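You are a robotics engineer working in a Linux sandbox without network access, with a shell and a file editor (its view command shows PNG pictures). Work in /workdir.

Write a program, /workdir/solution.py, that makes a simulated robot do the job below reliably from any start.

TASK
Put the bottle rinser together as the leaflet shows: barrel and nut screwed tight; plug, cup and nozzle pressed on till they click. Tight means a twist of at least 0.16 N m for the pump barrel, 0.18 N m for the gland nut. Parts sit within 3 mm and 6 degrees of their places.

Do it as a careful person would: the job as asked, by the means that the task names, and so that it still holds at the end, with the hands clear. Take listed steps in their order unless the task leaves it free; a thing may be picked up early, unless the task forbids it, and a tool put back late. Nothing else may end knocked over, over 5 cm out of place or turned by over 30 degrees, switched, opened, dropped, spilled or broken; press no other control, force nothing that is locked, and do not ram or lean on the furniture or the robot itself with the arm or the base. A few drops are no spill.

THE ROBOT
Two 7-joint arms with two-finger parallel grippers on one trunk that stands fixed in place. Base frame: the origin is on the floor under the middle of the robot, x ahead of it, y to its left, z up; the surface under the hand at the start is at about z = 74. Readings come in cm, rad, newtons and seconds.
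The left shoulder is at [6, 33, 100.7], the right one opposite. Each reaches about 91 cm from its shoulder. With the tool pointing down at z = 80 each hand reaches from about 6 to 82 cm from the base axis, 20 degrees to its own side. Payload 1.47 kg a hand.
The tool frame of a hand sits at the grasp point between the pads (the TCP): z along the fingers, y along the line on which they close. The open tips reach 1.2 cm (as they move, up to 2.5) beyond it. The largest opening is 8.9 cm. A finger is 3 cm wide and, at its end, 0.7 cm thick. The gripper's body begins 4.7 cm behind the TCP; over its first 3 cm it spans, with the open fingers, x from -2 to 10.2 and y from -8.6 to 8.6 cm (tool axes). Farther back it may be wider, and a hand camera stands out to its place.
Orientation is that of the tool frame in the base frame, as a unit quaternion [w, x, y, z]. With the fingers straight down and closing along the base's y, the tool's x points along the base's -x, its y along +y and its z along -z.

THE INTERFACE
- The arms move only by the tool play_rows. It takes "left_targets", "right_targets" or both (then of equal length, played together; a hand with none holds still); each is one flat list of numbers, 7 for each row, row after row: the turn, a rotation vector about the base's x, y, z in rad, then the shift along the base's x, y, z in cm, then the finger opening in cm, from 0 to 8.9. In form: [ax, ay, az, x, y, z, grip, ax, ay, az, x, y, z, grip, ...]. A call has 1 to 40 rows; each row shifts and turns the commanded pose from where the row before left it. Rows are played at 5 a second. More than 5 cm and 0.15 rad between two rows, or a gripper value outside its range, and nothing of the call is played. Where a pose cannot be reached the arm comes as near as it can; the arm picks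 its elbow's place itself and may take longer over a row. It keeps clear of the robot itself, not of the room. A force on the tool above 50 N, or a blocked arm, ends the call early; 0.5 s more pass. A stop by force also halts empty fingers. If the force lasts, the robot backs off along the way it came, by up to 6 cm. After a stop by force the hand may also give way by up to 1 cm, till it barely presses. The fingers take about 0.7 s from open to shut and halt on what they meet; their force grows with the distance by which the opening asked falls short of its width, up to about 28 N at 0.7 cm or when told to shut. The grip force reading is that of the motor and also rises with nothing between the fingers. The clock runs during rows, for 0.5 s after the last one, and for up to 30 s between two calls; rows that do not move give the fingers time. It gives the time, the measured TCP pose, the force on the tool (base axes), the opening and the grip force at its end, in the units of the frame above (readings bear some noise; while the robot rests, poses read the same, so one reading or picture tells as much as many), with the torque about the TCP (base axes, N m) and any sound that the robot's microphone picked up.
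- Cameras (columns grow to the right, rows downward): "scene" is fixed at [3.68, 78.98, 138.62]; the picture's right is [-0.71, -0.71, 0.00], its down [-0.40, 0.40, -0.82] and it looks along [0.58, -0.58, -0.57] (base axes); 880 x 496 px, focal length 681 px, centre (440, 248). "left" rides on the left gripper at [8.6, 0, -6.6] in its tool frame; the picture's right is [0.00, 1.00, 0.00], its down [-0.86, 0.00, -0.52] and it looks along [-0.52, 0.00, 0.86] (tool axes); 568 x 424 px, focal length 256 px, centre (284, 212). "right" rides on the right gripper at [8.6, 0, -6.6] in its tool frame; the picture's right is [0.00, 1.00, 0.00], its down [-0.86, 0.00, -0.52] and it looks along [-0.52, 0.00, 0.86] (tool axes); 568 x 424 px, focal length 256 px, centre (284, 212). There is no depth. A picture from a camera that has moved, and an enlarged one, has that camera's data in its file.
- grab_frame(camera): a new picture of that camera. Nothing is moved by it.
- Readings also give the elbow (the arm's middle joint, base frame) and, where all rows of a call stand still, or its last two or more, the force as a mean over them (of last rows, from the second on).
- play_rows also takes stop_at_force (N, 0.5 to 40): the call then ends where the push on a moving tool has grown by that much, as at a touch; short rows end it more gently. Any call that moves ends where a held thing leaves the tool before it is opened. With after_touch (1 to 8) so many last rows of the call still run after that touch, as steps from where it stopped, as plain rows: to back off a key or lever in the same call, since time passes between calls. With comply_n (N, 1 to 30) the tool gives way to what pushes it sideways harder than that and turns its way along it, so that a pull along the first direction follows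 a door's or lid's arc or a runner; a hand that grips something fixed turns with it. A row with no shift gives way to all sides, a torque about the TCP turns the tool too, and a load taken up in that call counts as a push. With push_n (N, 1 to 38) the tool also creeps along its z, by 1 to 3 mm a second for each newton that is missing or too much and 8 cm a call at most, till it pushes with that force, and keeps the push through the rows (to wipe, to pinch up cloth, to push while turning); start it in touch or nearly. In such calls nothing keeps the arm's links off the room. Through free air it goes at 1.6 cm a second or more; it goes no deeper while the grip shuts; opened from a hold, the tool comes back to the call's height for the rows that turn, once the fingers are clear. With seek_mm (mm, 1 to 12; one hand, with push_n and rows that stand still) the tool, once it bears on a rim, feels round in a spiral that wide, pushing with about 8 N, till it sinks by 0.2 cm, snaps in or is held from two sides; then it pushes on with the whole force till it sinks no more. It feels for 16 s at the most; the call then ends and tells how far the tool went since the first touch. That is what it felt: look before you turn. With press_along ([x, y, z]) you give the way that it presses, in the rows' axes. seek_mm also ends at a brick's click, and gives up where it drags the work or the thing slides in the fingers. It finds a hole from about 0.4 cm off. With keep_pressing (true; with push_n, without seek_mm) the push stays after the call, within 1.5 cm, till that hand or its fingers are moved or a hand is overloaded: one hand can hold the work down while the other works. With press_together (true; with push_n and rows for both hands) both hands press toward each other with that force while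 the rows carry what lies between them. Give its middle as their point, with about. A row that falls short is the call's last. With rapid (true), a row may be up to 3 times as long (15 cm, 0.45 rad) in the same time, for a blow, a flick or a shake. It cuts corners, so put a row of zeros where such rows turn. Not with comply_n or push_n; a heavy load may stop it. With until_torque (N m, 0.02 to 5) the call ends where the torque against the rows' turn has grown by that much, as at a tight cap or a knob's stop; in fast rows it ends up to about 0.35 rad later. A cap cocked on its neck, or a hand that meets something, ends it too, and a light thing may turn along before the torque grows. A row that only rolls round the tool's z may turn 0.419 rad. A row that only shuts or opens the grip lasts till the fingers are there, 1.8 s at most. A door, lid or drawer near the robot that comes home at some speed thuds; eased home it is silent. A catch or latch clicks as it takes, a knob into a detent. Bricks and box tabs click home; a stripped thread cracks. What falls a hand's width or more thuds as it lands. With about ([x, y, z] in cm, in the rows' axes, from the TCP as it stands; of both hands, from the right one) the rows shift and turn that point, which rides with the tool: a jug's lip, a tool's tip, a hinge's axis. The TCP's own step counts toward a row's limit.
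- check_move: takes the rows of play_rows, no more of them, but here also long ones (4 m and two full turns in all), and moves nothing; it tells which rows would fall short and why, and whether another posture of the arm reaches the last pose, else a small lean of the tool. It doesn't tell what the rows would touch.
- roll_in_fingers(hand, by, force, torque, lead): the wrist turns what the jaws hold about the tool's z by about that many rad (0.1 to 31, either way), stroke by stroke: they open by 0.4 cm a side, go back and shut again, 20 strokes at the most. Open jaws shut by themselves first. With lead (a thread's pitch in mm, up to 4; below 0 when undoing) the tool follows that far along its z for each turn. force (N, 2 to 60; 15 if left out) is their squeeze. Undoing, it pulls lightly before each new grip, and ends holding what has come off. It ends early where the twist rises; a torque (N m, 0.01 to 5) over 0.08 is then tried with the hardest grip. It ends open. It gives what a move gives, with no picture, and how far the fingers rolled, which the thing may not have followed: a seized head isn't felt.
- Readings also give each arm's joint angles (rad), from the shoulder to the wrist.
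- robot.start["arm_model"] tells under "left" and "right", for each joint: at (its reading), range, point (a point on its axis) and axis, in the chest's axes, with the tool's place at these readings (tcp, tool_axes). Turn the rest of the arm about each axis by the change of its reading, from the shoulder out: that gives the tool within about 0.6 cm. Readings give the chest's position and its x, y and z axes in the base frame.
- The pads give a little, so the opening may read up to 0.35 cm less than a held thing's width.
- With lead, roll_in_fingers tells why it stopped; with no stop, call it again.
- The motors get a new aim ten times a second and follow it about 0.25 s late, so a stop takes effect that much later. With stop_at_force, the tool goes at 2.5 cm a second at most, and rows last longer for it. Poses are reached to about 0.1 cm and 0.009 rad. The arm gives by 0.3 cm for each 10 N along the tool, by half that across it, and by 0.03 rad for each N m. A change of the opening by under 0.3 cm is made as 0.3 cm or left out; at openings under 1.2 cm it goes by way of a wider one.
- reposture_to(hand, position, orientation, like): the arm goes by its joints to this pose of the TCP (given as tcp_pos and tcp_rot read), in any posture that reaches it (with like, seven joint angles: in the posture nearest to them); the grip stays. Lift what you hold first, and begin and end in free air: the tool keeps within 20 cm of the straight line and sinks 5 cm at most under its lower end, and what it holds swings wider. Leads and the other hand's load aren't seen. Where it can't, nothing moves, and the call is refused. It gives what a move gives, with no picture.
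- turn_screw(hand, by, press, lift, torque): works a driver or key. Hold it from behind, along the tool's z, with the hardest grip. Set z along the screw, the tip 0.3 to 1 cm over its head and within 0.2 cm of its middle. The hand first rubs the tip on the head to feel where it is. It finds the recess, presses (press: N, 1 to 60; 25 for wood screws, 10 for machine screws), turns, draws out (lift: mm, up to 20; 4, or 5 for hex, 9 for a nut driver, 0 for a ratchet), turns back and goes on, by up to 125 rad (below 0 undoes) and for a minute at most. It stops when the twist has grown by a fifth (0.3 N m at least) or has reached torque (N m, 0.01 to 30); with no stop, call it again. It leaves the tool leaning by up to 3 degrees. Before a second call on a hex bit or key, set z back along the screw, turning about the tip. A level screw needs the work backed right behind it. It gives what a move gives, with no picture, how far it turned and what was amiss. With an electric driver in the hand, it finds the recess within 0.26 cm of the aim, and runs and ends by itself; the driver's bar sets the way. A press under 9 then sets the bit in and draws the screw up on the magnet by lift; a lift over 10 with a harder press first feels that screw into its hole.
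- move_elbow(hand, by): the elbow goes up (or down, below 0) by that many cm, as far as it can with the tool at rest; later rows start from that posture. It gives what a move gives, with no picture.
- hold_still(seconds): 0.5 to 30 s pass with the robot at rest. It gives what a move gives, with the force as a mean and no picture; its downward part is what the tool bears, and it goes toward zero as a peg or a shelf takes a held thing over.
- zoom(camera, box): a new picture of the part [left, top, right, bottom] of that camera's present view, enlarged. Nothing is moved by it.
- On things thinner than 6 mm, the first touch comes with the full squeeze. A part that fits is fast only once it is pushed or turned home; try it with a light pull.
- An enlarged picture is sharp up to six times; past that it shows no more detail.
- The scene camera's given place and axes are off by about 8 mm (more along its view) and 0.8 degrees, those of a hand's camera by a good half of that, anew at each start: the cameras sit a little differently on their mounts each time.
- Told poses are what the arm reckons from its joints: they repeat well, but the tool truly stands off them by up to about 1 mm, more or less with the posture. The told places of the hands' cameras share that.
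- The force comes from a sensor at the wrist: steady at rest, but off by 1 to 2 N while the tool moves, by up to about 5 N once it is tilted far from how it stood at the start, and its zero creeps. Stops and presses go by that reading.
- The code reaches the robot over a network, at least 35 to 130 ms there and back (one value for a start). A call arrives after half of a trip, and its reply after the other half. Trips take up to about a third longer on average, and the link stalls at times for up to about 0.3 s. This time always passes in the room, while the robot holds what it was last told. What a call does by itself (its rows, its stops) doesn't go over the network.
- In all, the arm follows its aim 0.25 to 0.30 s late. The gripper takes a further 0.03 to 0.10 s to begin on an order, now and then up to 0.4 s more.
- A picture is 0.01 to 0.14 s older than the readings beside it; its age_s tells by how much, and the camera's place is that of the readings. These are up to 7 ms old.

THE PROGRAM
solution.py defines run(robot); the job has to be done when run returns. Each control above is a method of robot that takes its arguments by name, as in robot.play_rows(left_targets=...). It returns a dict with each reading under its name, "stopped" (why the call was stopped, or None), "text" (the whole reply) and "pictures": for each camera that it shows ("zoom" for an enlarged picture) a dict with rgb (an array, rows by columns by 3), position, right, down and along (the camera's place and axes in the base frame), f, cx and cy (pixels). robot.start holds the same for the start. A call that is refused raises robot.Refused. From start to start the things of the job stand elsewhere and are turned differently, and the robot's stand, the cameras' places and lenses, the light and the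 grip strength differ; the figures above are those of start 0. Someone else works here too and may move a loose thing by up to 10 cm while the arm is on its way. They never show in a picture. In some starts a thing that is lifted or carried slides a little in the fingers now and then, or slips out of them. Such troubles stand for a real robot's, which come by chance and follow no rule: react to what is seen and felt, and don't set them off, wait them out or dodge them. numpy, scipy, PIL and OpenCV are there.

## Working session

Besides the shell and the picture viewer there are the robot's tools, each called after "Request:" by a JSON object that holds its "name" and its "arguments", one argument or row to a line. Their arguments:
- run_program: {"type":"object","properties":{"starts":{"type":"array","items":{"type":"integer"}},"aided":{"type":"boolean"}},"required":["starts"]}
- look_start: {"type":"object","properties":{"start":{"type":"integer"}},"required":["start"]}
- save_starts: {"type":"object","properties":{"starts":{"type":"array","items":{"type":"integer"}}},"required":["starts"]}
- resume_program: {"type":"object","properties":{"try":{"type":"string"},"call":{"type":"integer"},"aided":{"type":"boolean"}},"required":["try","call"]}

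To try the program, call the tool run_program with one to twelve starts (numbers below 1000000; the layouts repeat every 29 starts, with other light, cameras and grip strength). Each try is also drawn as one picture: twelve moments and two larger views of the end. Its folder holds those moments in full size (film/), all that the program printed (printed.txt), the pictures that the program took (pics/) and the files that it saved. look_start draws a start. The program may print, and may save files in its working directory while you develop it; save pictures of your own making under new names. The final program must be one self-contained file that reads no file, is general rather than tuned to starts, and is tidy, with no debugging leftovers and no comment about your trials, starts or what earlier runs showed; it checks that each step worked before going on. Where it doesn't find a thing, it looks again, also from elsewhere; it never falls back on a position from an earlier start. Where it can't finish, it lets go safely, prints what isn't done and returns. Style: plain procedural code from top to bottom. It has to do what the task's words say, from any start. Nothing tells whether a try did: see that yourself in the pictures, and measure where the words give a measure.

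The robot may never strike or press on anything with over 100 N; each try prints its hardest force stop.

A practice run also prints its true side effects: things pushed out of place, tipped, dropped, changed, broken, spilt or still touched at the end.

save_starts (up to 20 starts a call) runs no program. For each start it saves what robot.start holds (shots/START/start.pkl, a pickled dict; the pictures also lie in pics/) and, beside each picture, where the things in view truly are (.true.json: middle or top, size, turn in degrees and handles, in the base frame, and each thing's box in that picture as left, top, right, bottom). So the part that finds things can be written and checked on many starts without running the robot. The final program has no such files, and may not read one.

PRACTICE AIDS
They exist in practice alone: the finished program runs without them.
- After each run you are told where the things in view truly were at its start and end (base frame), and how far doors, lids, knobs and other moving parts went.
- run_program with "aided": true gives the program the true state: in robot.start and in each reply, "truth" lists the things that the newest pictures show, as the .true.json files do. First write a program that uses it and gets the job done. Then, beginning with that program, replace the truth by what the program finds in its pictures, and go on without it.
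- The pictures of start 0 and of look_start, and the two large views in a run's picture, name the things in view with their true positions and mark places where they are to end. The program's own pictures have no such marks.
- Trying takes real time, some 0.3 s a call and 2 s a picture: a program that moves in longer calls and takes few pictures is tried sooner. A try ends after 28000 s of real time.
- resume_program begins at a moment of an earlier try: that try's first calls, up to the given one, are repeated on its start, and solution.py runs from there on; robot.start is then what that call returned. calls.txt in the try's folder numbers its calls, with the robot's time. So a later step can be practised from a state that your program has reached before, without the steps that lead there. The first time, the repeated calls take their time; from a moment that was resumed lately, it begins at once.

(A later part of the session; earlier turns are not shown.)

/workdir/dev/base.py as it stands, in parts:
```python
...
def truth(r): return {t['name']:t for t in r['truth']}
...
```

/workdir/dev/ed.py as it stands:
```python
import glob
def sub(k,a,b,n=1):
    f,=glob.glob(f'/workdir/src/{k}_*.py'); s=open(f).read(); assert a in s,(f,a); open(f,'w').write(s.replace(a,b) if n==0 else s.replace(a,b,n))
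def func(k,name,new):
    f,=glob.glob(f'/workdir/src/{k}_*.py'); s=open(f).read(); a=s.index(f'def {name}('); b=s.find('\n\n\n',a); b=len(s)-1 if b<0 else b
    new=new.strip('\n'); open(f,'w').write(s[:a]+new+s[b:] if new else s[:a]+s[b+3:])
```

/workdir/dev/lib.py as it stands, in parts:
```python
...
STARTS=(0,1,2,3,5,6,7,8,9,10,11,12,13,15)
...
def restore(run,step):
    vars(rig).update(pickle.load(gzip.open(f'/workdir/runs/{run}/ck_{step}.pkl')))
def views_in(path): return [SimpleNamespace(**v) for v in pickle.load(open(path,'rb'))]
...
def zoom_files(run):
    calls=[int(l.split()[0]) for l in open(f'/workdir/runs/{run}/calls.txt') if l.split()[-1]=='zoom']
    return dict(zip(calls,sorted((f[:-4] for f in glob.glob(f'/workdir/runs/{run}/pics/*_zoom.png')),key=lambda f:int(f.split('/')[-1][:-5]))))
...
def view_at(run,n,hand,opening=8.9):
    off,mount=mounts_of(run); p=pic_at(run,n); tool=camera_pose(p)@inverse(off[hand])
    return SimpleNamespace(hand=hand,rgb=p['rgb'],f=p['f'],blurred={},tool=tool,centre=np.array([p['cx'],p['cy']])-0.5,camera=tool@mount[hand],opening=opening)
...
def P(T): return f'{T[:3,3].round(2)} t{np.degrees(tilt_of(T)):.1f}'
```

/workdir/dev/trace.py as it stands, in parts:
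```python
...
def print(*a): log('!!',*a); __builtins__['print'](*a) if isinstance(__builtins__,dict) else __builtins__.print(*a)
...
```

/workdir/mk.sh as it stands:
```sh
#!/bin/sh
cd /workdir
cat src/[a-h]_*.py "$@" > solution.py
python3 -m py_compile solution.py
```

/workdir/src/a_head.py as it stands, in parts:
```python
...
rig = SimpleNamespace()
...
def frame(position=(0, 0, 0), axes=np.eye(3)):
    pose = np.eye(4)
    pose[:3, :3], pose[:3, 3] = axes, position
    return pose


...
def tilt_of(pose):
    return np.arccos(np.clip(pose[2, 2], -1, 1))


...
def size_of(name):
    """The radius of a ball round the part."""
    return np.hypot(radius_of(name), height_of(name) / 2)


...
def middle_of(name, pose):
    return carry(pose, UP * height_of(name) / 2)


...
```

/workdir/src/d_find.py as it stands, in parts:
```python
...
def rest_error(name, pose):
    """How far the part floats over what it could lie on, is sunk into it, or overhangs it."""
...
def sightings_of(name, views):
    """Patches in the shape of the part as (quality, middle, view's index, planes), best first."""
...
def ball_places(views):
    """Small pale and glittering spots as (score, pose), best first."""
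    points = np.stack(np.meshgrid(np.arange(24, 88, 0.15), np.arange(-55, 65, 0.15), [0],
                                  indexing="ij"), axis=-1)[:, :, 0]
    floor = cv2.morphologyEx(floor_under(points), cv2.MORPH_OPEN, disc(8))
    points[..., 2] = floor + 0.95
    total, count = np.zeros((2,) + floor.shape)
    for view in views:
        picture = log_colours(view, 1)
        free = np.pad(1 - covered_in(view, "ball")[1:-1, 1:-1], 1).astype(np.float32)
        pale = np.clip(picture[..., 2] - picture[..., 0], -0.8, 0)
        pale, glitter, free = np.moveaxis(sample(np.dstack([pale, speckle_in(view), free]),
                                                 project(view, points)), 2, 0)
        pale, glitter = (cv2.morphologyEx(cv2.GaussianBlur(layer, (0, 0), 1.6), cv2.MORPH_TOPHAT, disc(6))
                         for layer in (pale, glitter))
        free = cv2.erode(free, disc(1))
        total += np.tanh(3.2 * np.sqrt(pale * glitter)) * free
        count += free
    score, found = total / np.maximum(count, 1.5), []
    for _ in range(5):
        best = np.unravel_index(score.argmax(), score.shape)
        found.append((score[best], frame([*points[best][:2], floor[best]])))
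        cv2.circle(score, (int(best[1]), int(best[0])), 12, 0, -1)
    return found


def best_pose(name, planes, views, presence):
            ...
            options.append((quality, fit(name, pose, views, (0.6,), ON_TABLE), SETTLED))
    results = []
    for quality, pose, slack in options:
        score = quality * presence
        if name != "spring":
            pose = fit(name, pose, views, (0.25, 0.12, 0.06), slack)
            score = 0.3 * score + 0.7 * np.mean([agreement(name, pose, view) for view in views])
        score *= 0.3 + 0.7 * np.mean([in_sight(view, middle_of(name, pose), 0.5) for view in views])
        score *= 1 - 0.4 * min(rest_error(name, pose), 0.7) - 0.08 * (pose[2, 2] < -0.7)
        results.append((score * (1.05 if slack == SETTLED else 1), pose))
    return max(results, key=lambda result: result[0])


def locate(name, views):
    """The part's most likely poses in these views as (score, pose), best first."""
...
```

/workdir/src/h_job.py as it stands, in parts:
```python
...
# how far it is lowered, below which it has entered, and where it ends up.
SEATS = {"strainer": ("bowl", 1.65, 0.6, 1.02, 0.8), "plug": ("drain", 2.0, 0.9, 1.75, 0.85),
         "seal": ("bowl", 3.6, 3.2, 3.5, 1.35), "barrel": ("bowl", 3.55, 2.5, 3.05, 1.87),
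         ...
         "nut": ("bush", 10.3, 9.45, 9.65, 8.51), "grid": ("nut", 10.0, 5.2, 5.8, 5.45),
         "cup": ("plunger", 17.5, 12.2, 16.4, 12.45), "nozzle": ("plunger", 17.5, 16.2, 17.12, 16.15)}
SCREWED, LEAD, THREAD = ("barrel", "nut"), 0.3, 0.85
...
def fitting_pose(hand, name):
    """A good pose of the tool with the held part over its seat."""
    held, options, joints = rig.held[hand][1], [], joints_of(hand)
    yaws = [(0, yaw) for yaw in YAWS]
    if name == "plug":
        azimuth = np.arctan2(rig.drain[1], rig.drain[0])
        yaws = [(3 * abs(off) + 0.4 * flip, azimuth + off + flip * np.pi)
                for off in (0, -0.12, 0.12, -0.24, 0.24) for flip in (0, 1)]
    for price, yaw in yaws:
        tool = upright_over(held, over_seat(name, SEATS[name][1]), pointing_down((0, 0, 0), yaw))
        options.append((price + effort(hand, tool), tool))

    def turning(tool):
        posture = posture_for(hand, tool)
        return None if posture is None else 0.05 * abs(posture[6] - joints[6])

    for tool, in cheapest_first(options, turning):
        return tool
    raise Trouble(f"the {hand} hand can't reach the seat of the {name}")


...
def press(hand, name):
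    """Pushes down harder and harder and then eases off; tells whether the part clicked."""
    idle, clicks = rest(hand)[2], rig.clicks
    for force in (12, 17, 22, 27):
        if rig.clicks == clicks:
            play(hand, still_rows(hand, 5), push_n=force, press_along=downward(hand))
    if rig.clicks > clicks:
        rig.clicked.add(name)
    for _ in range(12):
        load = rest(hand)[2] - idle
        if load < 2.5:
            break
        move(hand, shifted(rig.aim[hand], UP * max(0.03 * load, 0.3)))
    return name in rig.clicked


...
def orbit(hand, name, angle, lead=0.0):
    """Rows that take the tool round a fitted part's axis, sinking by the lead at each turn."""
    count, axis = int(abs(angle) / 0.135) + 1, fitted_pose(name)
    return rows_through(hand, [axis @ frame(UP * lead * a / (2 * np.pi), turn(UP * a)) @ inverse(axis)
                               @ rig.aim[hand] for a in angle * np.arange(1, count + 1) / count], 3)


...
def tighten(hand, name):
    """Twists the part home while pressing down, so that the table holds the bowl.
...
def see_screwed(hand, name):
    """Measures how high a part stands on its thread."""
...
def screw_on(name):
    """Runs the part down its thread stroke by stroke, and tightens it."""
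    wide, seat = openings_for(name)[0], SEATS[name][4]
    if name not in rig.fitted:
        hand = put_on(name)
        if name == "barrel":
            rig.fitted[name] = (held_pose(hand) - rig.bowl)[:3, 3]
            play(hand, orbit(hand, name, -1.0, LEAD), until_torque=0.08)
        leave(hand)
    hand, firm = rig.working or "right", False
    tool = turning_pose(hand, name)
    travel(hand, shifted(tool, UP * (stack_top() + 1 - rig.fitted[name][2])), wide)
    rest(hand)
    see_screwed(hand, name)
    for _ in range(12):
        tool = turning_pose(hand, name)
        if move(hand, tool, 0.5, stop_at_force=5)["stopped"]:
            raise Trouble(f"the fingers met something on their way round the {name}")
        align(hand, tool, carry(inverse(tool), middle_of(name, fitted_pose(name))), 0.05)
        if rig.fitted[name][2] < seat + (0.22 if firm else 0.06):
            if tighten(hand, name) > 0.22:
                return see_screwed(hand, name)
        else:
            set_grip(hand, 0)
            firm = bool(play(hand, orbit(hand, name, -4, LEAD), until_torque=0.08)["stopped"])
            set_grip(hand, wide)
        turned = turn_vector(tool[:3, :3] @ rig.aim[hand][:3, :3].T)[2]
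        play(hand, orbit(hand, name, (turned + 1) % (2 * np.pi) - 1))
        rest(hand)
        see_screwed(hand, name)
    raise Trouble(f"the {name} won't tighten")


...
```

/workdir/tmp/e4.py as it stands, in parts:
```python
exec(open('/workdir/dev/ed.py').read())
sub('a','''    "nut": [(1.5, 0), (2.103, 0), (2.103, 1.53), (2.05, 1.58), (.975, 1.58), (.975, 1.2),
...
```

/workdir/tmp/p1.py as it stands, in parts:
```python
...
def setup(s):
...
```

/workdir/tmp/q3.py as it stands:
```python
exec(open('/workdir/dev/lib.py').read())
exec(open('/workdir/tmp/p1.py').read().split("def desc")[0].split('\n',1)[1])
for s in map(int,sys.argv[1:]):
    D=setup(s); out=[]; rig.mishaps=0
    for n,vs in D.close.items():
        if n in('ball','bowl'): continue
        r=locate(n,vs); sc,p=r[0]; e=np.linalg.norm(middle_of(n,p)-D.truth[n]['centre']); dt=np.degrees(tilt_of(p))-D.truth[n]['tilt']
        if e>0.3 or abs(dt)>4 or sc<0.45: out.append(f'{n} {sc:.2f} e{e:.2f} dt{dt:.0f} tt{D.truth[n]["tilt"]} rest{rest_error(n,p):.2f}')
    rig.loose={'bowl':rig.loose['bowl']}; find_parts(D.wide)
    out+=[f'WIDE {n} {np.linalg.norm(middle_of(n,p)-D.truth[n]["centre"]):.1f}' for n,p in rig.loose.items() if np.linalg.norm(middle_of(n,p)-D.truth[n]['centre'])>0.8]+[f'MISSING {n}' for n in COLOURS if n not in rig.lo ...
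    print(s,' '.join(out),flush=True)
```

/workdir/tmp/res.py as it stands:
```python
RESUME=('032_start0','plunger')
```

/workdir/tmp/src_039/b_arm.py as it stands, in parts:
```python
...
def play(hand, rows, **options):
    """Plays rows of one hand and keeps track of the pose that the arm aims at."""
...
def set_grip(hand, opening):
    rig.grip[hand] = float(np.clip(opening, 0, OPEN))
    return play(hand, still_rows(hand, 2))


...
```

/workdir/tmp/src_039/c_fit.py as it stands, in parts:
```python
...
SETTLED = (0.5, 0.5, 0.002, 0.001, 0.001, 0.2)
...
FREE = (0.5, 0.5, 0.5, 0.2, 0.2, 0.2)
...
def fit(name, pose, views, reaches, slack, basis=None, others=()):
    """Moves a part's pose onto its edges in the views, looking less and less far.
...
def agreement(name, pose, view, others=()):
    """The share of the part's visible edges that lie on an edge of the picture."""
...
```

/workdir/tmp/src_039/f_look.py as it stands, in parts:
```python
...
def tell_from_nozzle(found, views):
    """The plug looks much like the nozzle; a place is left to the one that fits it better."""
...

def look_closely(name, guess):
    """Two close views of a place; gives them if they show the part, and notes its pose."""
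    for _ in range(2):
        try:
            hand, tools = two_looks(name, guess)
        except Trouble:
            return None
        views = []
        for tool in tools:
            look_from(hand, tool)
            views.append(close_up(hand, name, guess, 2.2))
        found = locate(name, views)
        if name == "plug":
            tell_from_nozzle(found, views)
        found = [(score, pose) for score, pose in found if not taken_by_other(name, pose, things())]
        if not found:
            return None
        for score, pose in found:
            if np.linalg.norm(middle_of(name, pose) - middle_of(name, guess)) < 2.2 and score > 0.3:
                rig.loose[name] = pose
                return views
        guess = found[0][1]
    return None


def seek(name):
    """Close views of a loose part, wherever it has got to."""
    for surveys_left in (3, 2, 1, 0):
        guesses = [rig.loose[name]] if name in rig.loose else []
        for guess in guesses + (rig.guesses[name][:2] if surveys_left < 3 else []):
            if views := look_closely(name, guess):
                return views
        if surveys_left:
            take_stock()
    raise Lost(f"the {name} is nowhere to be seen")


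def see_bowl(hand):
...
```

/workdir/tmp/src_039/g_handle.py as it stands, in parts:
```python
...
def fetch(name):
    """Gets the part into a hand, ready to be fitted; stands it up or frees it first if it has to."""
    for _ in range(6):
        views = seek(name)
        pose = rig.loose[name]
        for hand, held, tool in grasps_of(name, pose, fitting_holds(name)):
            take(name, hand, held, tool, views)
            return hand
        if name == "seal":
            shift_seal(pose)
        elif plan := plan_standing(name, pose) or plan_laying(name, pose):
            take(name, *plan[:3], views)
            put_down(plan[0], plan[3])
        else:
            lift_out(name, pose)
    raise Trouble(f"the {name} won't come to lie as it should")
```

View /workdir/tmp/a.png

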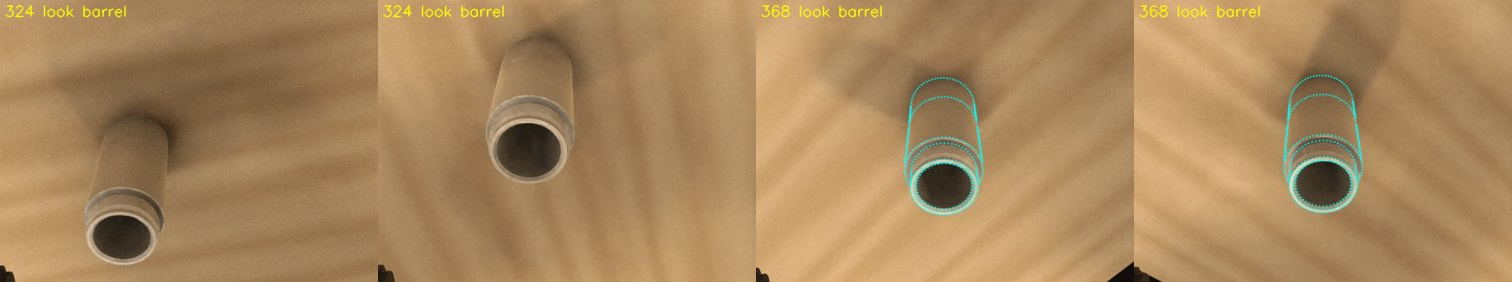

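```bash
cd /workdir && cat > tmp/q8.py <<'EOF'
exec(open('/workdir/dev/lib.py').read())
run='042_start48'
restore(run,'barrel'); rig.loose['barrel']=frame([37.03,-19.98,74])
ks=[k for k in zoom_files(run) if 311<k<326]; print(ks)
vs=[view_at(run,k,'right') for k in ks[:2]]
r=locate('barrel',vs); print([(round(s,2),P(p)) for s,p in r])
print([(round(q,2),m.round(1),i) for q,m,i,_ in sightings_of('barrel',vs)])
print([agreement('barrel',fit('barrel',rig.loose['barrel'],vs,(0.25,0.12,0.06),SETTLED),v) for v in vs])
for f in sorted(glob.glob('/workdir/runs/042_start48/survey*.pkl')):
    V=views_in(f); restore(run,'ball'); print(f[-11:],[(round(s,2),p[:2,3].round()) for s,p in ball_places(V)])
exec(open('/workdir/tmp/p1.py').read().split("def desc")[0].split('\n',1)[1])
for s in STARTS:
    D=setup(s); print(s,[(round(float(s),2),'T' if np.linalg.norm(p[:2,3]-D.truth['ball']['centre'][:2])<1 else p[:2,3].round().tolist()) for s,p in ball_places(D.wide)[:4]])
EOF
python3 tmp/q8.py
```

```text
[315, 318, 321, 324]
[(np.float64(0.47), '[ 37.01 -20.05  74.  ] t0.0'), (np.float64(0.13), '[ 28.44 -21.65  74.  ] t0.0'), (np.float64(0.03), '[ 25.98 -27.73  75.71] t90.0'), (np.float64(0.03), '[ 28.78 -32.45  76.14] t67.8')]
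[(np.float64(0.64), array([ 37. , -21.1,  77.5]), 0), (np.float64(0.53), array([ 24.7, -21.5,  76.7]), 0), (np.float64(0.51), array([ 27. , -34.1,  77.1]), 0), (np.float64(0.49), array([ 24.6, -27.1,  78.6]), 0), (np.float64(0.49), array([ 36.9, -19.4,  79. ]), 0), (np.float64(0.48), array([ 39.6, -23.9,  76.5]), 1), (np.float64(0.47), array([ 37.3, -11. ,  77.5]), 1), (np.float64(0.47), array([ 46.4, -13. ,  76.5]), 0), (np.float64(0.45), array([ 27.2, -24. ,  76.6]), 0), (np.float64(0.44), array([ 41.6, -14.3,  77.1]), 0), (np.float64(0.43), array([ 34.6, -14.6,  78. ]), 1), (np.float64(0.43), array([ 43.7, -15.4,  77.4]), 1), (np.float64(0.43), array([ 43.3, -16.3,  76.9]), 1), (np.float64(0.43), array([ 31.9, -26.6,  77.6]), 0), (np.float64(0.41), array([ 33.9, -28.8,  77.7]), 0), (np.float64(0.4), array([ 34.3, -31.9,  77.8]), 1), (np.float64(0.4), array([ 44. , -18.7,  76.6]), 1), (np.float64(0.39), array([ 51.8, -28.9,  78.2]), 0), (np.float64(0.39), array([ 39. , -26.5,  77.9]), 1), (np.float64(0.38), array([ 29.3, -15.2,  76.7]), 0), (np.float64(0.38), array([ 29.1, -18. ,  78.1]), 1), (np.float64(0.38), array([ 37.5, -11.7,  77. ]), 0), (np.float64(0.38), array([ 38.1, -30.9,  76.6]), 1), (np.float64(0.37), array([ 39.7, -13.1,  76.3]), 0), (np.float64(0.35), array([ 35.4, -25.4,  78.2]), 1), (np.float64(0.35), array([ 28.3, -27.8,  78.1]), 0), (np.float64(0.34), array([ 43.7, -22.1,  78.4]), 1), (np.float64(0.33), array([ 35.2, -25.6,  78.6]), 1), (np.float64(0.33), array([ 30.9, -26. ,  76.6]), 0), (np.float64(0.33), array([ 42.9, -20. ,  76.3]), 0), (np.float64(0.32), array([ 52.5, -30.3,  77.4]), 0), (np.float64(0.32), array([26.1, -8. , 78.5]), 1), (np.float64(0.31), array([ 43.6, -13.3,  76.4]), 0), (np.float64(0.3), array([ 33.7, -21.7,  78.5]), 0), (np.float64(0.3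), array([ 36. , -24.5,  78.3]), 0), (np.float64(0.28), array([ 33.1, -32.7,  75.8]), 0), (np.float64(0.28), array([ 47.3, -28.7,  78.4]), 0), (np.float64(0.27), array([ 37.2, -27.8,  78.6]), 1), (np.float64(0.27), array([ 37. , -25.6,  78.3]), 0), (np.float64(0.27), array([ 39.8, -23.1,  78. ]), 1), (np.float64(0.26), array([ 39.4, -27.3,  78.5]), 0), (np.float64(0.26), array([ 25.6, -18.6,  76.6]), 1), (np.float64(0.26), array([ 42.2, -29.2,  78.1]), 0), (np.float64(0.25), array([ 28. , -32.9,  76.6]), 0)]
[0.7185373443818411, 0.37631915009750866]
survey2.pkl [(np.float64(0.62), array([ 61., -14.])), (np.float64(0.55), array([ 44., -55.])), (np.float64(0.34), array([ 51., -49.])), (np.float64(0.26), array([ 56., -44.])), (np.float64(0.25), array([ 40., -46.]))]
survey3.pkl [(np.float64(0.58), array([ 61., -14.])), (np.float64(0.44), array([ 44., -55.])), (np.float64(0.35), array([ 46., -55.])), (np.float64(0.35), array([ 51., -50.])), (np.float64(0.3), array([ 57., -49.]))]
0 [(0.58, 'T'), (0.36, [64.0, 21.0]), (0.33, [61.0, 31.0]), (0.25, [44.0, -50.0])]
1 [(0.67, 'T'), (0.6, [44.0, -55.0]), (0.34, [50.0, -50.0]), (0.3, [69.0, 29.0])]
2 [(0.7, 'T'), (0.41, [55.0, -54.0]), (0.32, [69.0, 5.0]), (0.31, [54.0, -55.0])]
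3 [(0.68, 'T'), (0.37, [67.0, 17.0]), (0.32, [52.0, -55.0]), (0.31, [55.0, -49.0])]
5 [(0.44, [44.0, -55.0]), (0.33, 'T'), (0.27, [46.0, -55.0]), (0.27, [67.0, 25.0])]
6 [(0.46, 'T'), (0.39, [59.0, -55.0]), (0.28, [61.0, -54.0]), (0.26, [70.0, 2.0])]
7 [(0.59, 'T'), (0.56, [49.0, -55.0]), (0.38, [51.0, -55.0]), (0.28, [60.0, -44.0])]
8 [(0.6, 'T'), (0.33, [72.0, 26.0]), (0.31, [57.0, -43.0]), (0.28, [50.0, -45.0])]
9 [(0.71, 'T'), (0.29, [50.0, -46.0]), (0.28, [57.0, -43.0]), (0.27, [44.0, -49.0])]
10 [(0.35, [55.0, -54.0]), (0.34, 'T'), (0.32, [63.0, 12.0]), (0.21, [54.0, -55.0])]
11 [(0.64, 'T'), (0.56, [49.0, -55.0]), (0.31, [51.0, -55.0]), (0.22, [61.0, -44.0])]
12 [(0.59, 'T'), (0.54, [44.0, -55.0]), (0.28, [51.0, 20.0]), (0.27, [46.0, -55.0])]
13 [(0.47, 'T'), (0.35, [55.0, -54.0]), (0.32, [74.0, 6.0]), (0.23, [54.0, -55.0])]
15 [(0.58, 'T'), (0.53, [49.0, -55.0]), (0.3, [51.0, -55.0]), (0.22, [61.0, -44.0])]
```

```bash
cd /workdir && cp -r src tmp/src_042 && cat > tmp/e5.py <<'EOF'
exec(open('/workdir/dev/ed.py').read())
sub('h','"plug": ("drain", 2.0, 0.9, 1.75, 0.85)','"plug": ("drain", 2.0, 0.9, 1.88, 0.85)')
sub('h','("plunger", 17.5, 16.2, 17.12, 16.15)','("plunger", 17.5, 16.2, 17.33, 16.15)')
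sub('h','''    hand, firm = rig.working or "right", False
''','''    hand, stalls = rig.working or "right", 0
''')
sub('h','''    for _ in range(12):
        tool = turning_pose''','''    for _ in range(16):
        tool = turning_pose''')
sub('h','''        if rig.fitted[name][2] < seat + (0.22 if firm else 0.06):
            if tighten(hand, name) > 0.22:
                return see_screwed(hand, name)
        else:
            set_grip(hand, 0)
            firm = bool(play(hand, orbit(hand, name, -4, LEAD), until_torque=0.08)["stopped"])
''','''        if rig.fitted[name][2] < seat + (0.06, 0.22, 0.3, 0.4)[min(stalls, 3)]:
            twist = tighten(hand, name)
            if twist > 0.22:
                return see_screwed(hand, name)
            stalls *= twist > 0.1
        else:
            set_grip(hand, 0)
            stalls = stalls + 1 if play(hand, orbit(hand, name, -4, LEAD), until_torque=0.08)["stopped"] else 0
''')
sub('d','''        score *= 1 - 0.4 * min(rest_error(name, pose), 0.7) - 0.08 * (pose[2, 2] < -0.7)
        results.append((score * (1.05 if slack == SETTLED else 1), pose))''','''        score *= 1 - 0.4 * min(rest_error(name, pose), 0.7) - 0.08 * (pose[2, 2] < -0.7)
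        score *= 1.05 if slack == SETTLED else 0.8 if name == "spring" and tilt_of(pose) < 0.2 else 1
        results.append((score, pose))''')
sub('d','''        pale, glitter = (cv2''','''        on_cloth = cv2.GaussianBlur(pale, (0, 0), 10) > np.median(pale[free > 0]) + 0.15
        pale, glitter = (cv2''')
sub('d','''        total += np.tanh(3.2 * np.sqrt(pale * glitter)) * free
''','''        total += np.tanh(3.2 * np.sqrt(pale * glitter)) * free * np.where(on_cloth, 0.5, 1)
''')
sub('f','''    """Two close views of a place; gives them if they show the part, and notes its pose."""
    for _ in range(2):
''','''    """Two close views of a place; gives them if they show the part, and notes its pose.

    The spring glitters as the ball does, so it is measured first if it is near.
    """
    if name == "ball" and "spring" in neighbours_of(name, guess):
        look_closely("spring", rig.loose["spring"])
    for _ in range(2):
''')
sub('f','''        if name == "plug":
            tell_from_nozzle(found, views)
''','''        if name == "plug":
            tell_from_nozzle(found, views)
        if name == "barrel":
            pose = fit(name, guess, views, (0.25, 0.12, 0.06), SETTLED if tilt_of(guess) < 0.02 else FREE)
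            score = min(agreement(name, pose, view) for view in views)
            found += [(score, pose)] * (score > 0.45)
''')
sub('f','''def look_closely(name, guess):''','''def neighbours_of(name, pose):
    """The other loose parts within a finger's length of this place."""
    middle = middle_of(name, pose)
    return [other for other, place in rig.loose.items() if other != name
            and np.linalg.norm(middle_of(other, place) - middle) < 3 + size_of(name) + size_of(other)]


def look_closely(name, guess):''')
sub('f','''    """Close views of a loose part, wherever it has got to."""
''','''    """Close views of a loose part, wherever it has got to.

    After repeated mishaps, what is known of its surroundings is checked first.
    """
    if rig.mishaps % 4 == 2 and name in rig.loose:
        for other in neighbours_of(name, rig.loose[name]):
            if other in rig.loose:
                look_closely(other, rig.loose[other])
    if rig.mishaps in (4, 8):
        rig.loose.pop(name, None)
''')
EOF
python3 tmp/e5.py && sed -i 's/^run=.*/run="042_start48"/; /^restore(run,.barrel/,/^print(\[agreement/d' tmp/q8.py && python3 tmp/q8.py
```

```text
survey2.pkl [(np.float64(0.62), array([ 61., -14.])), (np.float64(0.37), array([ 45., -55.])), (np.float64(0.25), array([ 40., -46.])), (np.float64(0.23), array([ 31., -48.])), (np.float64(0.2), array([ 36., -20.]))]
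survey3.pkl [(np.float64(0.58), array([ 61., -14.])), (np.float64(0.44), array([ 44., -55.])), (np.float64(0.35), array([ 46., -55.])), (np.float64(0.17), array([ 51., -50.])), (np.float64(0.15), array([ 56., -44.]))]
0 [(0.58, 'T'), (0.36, [64.0, 21.0]), (0.33, [61.0, 31.0]), (0.24, [55.0, -40.0])]
1 [(0.67, 'T'), (0.6, [44.0, -55.0]), (0.3, [69.0, 29.0]), (0.28, [71.0, 29.0])]
2 [(0.7, 'T'), (0.41, [55.0, -54.0]), (0.32, [69.0, 5.0]), (0.31, [54.0, -55.0])]
3 [(0.68, 'T'), (0.37, [67.0, 17.0]), (0.24, [40.0, -51.0]), (0.24, [68.0, 19.0])]
5 [(0.35, [44.0, -55.0]), (0.33, 'T'), (0.27, [67.0, 25.0]), (0.24, [58.0, 30.0])]
6 [(0.46, 'T'), (0.39, [59.0, -55.0]), (0.28, [61.0, -54.0]), (0.26, [70.0, 2.0])]
7 [(0.59, 'T'), (0.5, [50.0, -55.0]), (0.28, [60.0, -44.0]), (0.23, [45.0, -46.0])]
8 [(0.6, 'T'), (0.33, [72.0, 26.0]), (0.21, [40.0, -41.0]), (0.2, [55.0, -39.0])]
9 [(0.71, 'T'), (0.22, [68.0, 29.0]), (0.21, [55.0, -39.0]), (0.21, [40.0, -41.0])]
10 [(0.35, [55.0, -54.0]), (0.34, 'T'), (0.32, [63.0, 12.0]), (0.21, [54.0, -55.0])]
11 [(0.64, 'T'), (0.49, [49.0, -55.0]), (0.22, [61.0, -44.0]), (0.21, [45.0, -46.0])]
12 [(0.59, 'T'), (0.54, [44.0, -55.0]), (0.28, [51.0, 20.0]), (0.24, [40.0, -46.0])]
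13 [(0.47, 'T'), (0.35, [55.0, -54.0]), (0.32, [74.0, 6.0]), (0.23, [54.0, -55.0])]
15 [(0.58, 'T'), (0.52, [49.0, -55.0]), (0.2, [45.0, -46.0]), (0.19, [61.0, -44.0])]
```

```bash
cd /workdir && cat > tmp/e6.py <<'EOF'
exec(open('/workdir/dev/ed.py').read())
sub('d','''        on_cloth = cv2.GaussianBlur(pale, (0, 0), 10) > np.median(pale[free > 0]) + 0.15
''','''        paler = cv2.GaussianBlur((pale - np.median(pale[free > 0])) * free, (0, 0), 10)
        on_cloth = cv2.dilate(paler, np.ones((41, 41))) > 0.15
''')
EOF
python3 tmp/e6.py; python3 tmp/q8.py
```

```text
survey2.pkl [(np.float64(0.62), array([ 61., -14.])), (np.float64(0.28), array([ 44., -55.])), (np.float64(0.25), array([ 40., -46.])), (np.float64(0.23), array([ 31., -48.])), (np.float64(0.2), array([ 36., -20.]))]
survey3.pkl [(np.float64(0.58), array([ 61., -14.])), (np.float64(0.22), array([ 44., -55.])), (np.float64(0.18), array([ 46., -55.])), (np.float64(0.17), array([ 51., -50.])), (np.float64(0.15), array([ 57., -49.]))]
0 [(0.58, 'T'), (0.36, [64.0, 21.0]), (0.33, [61.0, 31.0]), (0.22, [40.0, -41.0])]
1 [(0.67, 'T'), (0.3, [69.0, 29.0]), (0.3, [44.0, -55.0]), (0.28, [71.0, 29.0])]
2 [(0.7, 'T'), (0.41, [55.0, -54.0]), (0.32, [69.0, 5.0]), (0.31, [54.0, -55.0])]
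3 [(0.68, 'T'), (0.37, [67.0, 17.0]), (0.24, [40.0, -51.0]), (0.24, [68.0, 19.0])]
5 [(0.33, 'T'), (0.27, [67.0, 25.0]), (0.24, [58.0, 30.0]), (0.22, [44.0, -55.0])]
6 [(0.46, 'T'), (0.39, [59.0, -55.0]), (0.28, [61.0, -54.0]), (0.26, [70.0, 2.0])]
7 [(0.59, 'T'), (0.28, [49.0, -55.0]), (0.23, [45.0, -46.0]), (0.19, [51.0, -55.0])]
8 [(0.6, 'T'), (0.33, [72.0, 26.0]), (0.21, [40.0, -41.0]), (0.19, [74.0, 25.0])]
9 [(0.71, 'T'), (0.22, [68.0, 29.0]), (0.21, [40.0, -41.0]), (0.19, [60.0, 24.0])]
10 [(0.35, [55.0, -54.0]), (0.34, 'T'), (0.32, [63.0, 12.0]), (0.21, [54.0, -55.0])]
11 [(0.64, 'T'), (0.28, [49.0, -55.0]), (0.21, [45.0, -46.0]), (0.16, [59.0, -0.0])]
12 [(0.59, 'T'), (0.28, [51.0, 20.0]), (0.27, [44.0, -55.0]), (0.24, [40.0, -46.0])]
13 [(0.47, 'T'), (0.35, [55.0, -54.0]), (0.32, [74.0, 6.0]), (0.23, [54.0, -55.0])]
15 [(0.58, 'T'), (0.26, [49.0, -55.0]), (0.2, [45.0, -46.0]), (0.19, [35.0, -48.0])]
```

```bash
cd /workdir && cat > tmp/e7.py <<'EOF'
exec(open('/workdir/dev/ed.py').read())
sub('f','''    """Close views of a loose part, wherever it has got to.

    After repeated mishaps, what is known of its surroundings is checked first.
    """
    if rig.mishaps % 4 == 2 and name in rig.loose:
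        for other in neighbours_of(name, rig.loose[name]):
            if other in rig.loose:
                look_closely(other, rig.loose[other])
    if rig.mishaps in (4, 8):
        rig.loose.pop(name, None)
''','''    """Close views of a loose part, wherever it has got to."""
''')
sub('f','''def seek(name):''','''def doubt(name):
    """After repeated mishaps: looks whether the part's neighbours, or the part, are elsewhere."""
    noted = rig.loose[name]
    for other in neighbours_of(name, noted):
        if other in rig.loose:
            look_closely(other, rig.loose[other])
    if rig.mishaps > 3 and any(look_closely(name, guess) for guess in rig.guesses[name][:2]):
        rig.guesses[name] = [noted]


def seek(name):''')
sub('g','''    for _ in range(6):
        views = seek(name)
''','''    if rig.mishaps in (2, 4, 7) and name in rig.loose:
        doubt(name)
    for _ in range(6):
        views = seek(name)
''')
EOF
python3 tmp/e7.py; echo "RESUME=('042_start46','ball'); UNTIL='spring'" > tmp/res.py; ./mk.sh dev/tools.py dev/trace.py tmp/res.py; grep "== drop_in ball" runs/042_start46/log.txt; python3 tmp/q3.py 0 3 8 12 2>&1 | cut -c1-300
```

```text
[659s #420] == drop_in ball cpu 41
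0 
3 plunger 0.67 e0.36 dt1 tt0 rest0.00
8 
12 
```

Request:
{"name": "resume_program", "arguments": {
  "try": "042_start46",
  "call": 420,
  "aided": true
}}

```text
start 46: the program ran to its end; ended at 829 s after 127 calls; force stops 0; side effects: none; picture: runs/043_start46/film.png
truly, at the start (base frame, cm): rinser bowl middle [63.3, 7.9, 77.0], turned -83.0 degrees; strainer ring middle [48.8, 37.2, 76.2], turned 3.0 degrees; seal ring middle [52.4, 21.9, 75.2], turned 3.0 degrees; valve ball middle [50.1, -20.6, 75.7], turned -55.0 degrees; spring middle [56.5, -23.8, 77.2], turned -86.0 degrees; plunger middle [74.0, -18.7, 79.7], turned 89.0 degrees; guide bush middle [51.9, -28.0, 76.1], turned 176.0 degrees; drip grid middle [68.0, 32.7, 76.2], turned 93.0 degrees; drain plug middle [52.3, -34.1, 75.2], turned 103.0 degrees; pump barrel middle [55.4, -1.8, 75.7], turned 4.0 degrees; gland nut middle [64.4, -33.6, 74.8], turned 145.0 degrees; bottle cup middle [80.9, -30.8, 75.8], turned 141.0 degrees; spray nozzle middle [58.8, -29.7, 76.3], turned -28.0 degrees; grid board middle [63.5, 32.4, 74.8], turned -87.0 degrees; pump board middle [64.0, -18.5, 75.2], turned -91.0 degrees
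truly, at the end (base frame, cm): rinser bowl middle [35.3, 0.2, 77.0], turned -129.0 degrees; strainer ring middle [35.4, 0.1, 76.0], turned -90.0 degrees; seal ring middle [35.4, 0.2, 75.6], turned -43.0 degrees; valve ball middle [35.4, 0.2, 77.5], turned -25.0 degrees; spring middle [35.4, 0.2, 79.4], turned -63.0 degrees; plunger middle [74.0, -18.7, 79.7], turned 89.0 degrees; guide bush middle [51.9, -28.0, 76.1], turned 176.0 degrees; drip grid middle [68.0, 32.7, 76.2], turned 93.0 degrees; drain plug middle [30.6, -2.4, 76.0], turned 127.0 degrees; pump barrel middle [35.3, 0.2, 79.7], turned 163.0 degrees; gland nut middle [64.4, -33.6, 74.8], turned 145.0 degrees; bottle cup middle [80.9, -30.8, 75.8], turned 141.0 degrees; spray nozzle middle [58.8, -29.7, 76.3], turned -28.0 degrees; pump board middle [64.0, -18.5, 75.2], turned -91.0 degrees; grid board middle [63.5, 32.4, 74.8], turned -87.0 degrees
```

```bash
cd /workdir && grep "look\|parts\|!!" runs/043_start46/log.txt | cut -c1-170; ./mk.sh dev/tools.py dev/trace.py
```

```text
[677s #428]   look spring [56.50 -23.76 75.00] t0.0 err[-0.00 0.04 0.05] tt0 scores [0.90 0.07 0.07]
[691s #440]   look ball None scores [0.49 0.06 0.03]
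[729s #478]   parts 8s grid[68 33] bush[52 -28] nut[64 -33] cup[81 -31] nozzle[59 -30] spring[57 -24] plunger[74 -18] ball[50 -21] missing []
[746s #484]   look ball [49.95 -20.50 75.00] t0.0 err[-0.15 0.10 0.00] tt0 scores [0.46 0.08 0.05]
[789s #516]   look spring [56.48 -23.73 75.00] t0.0 err[-0.02 0.07 0.05] tt0 scores [0.87 0.23 0.18]
```

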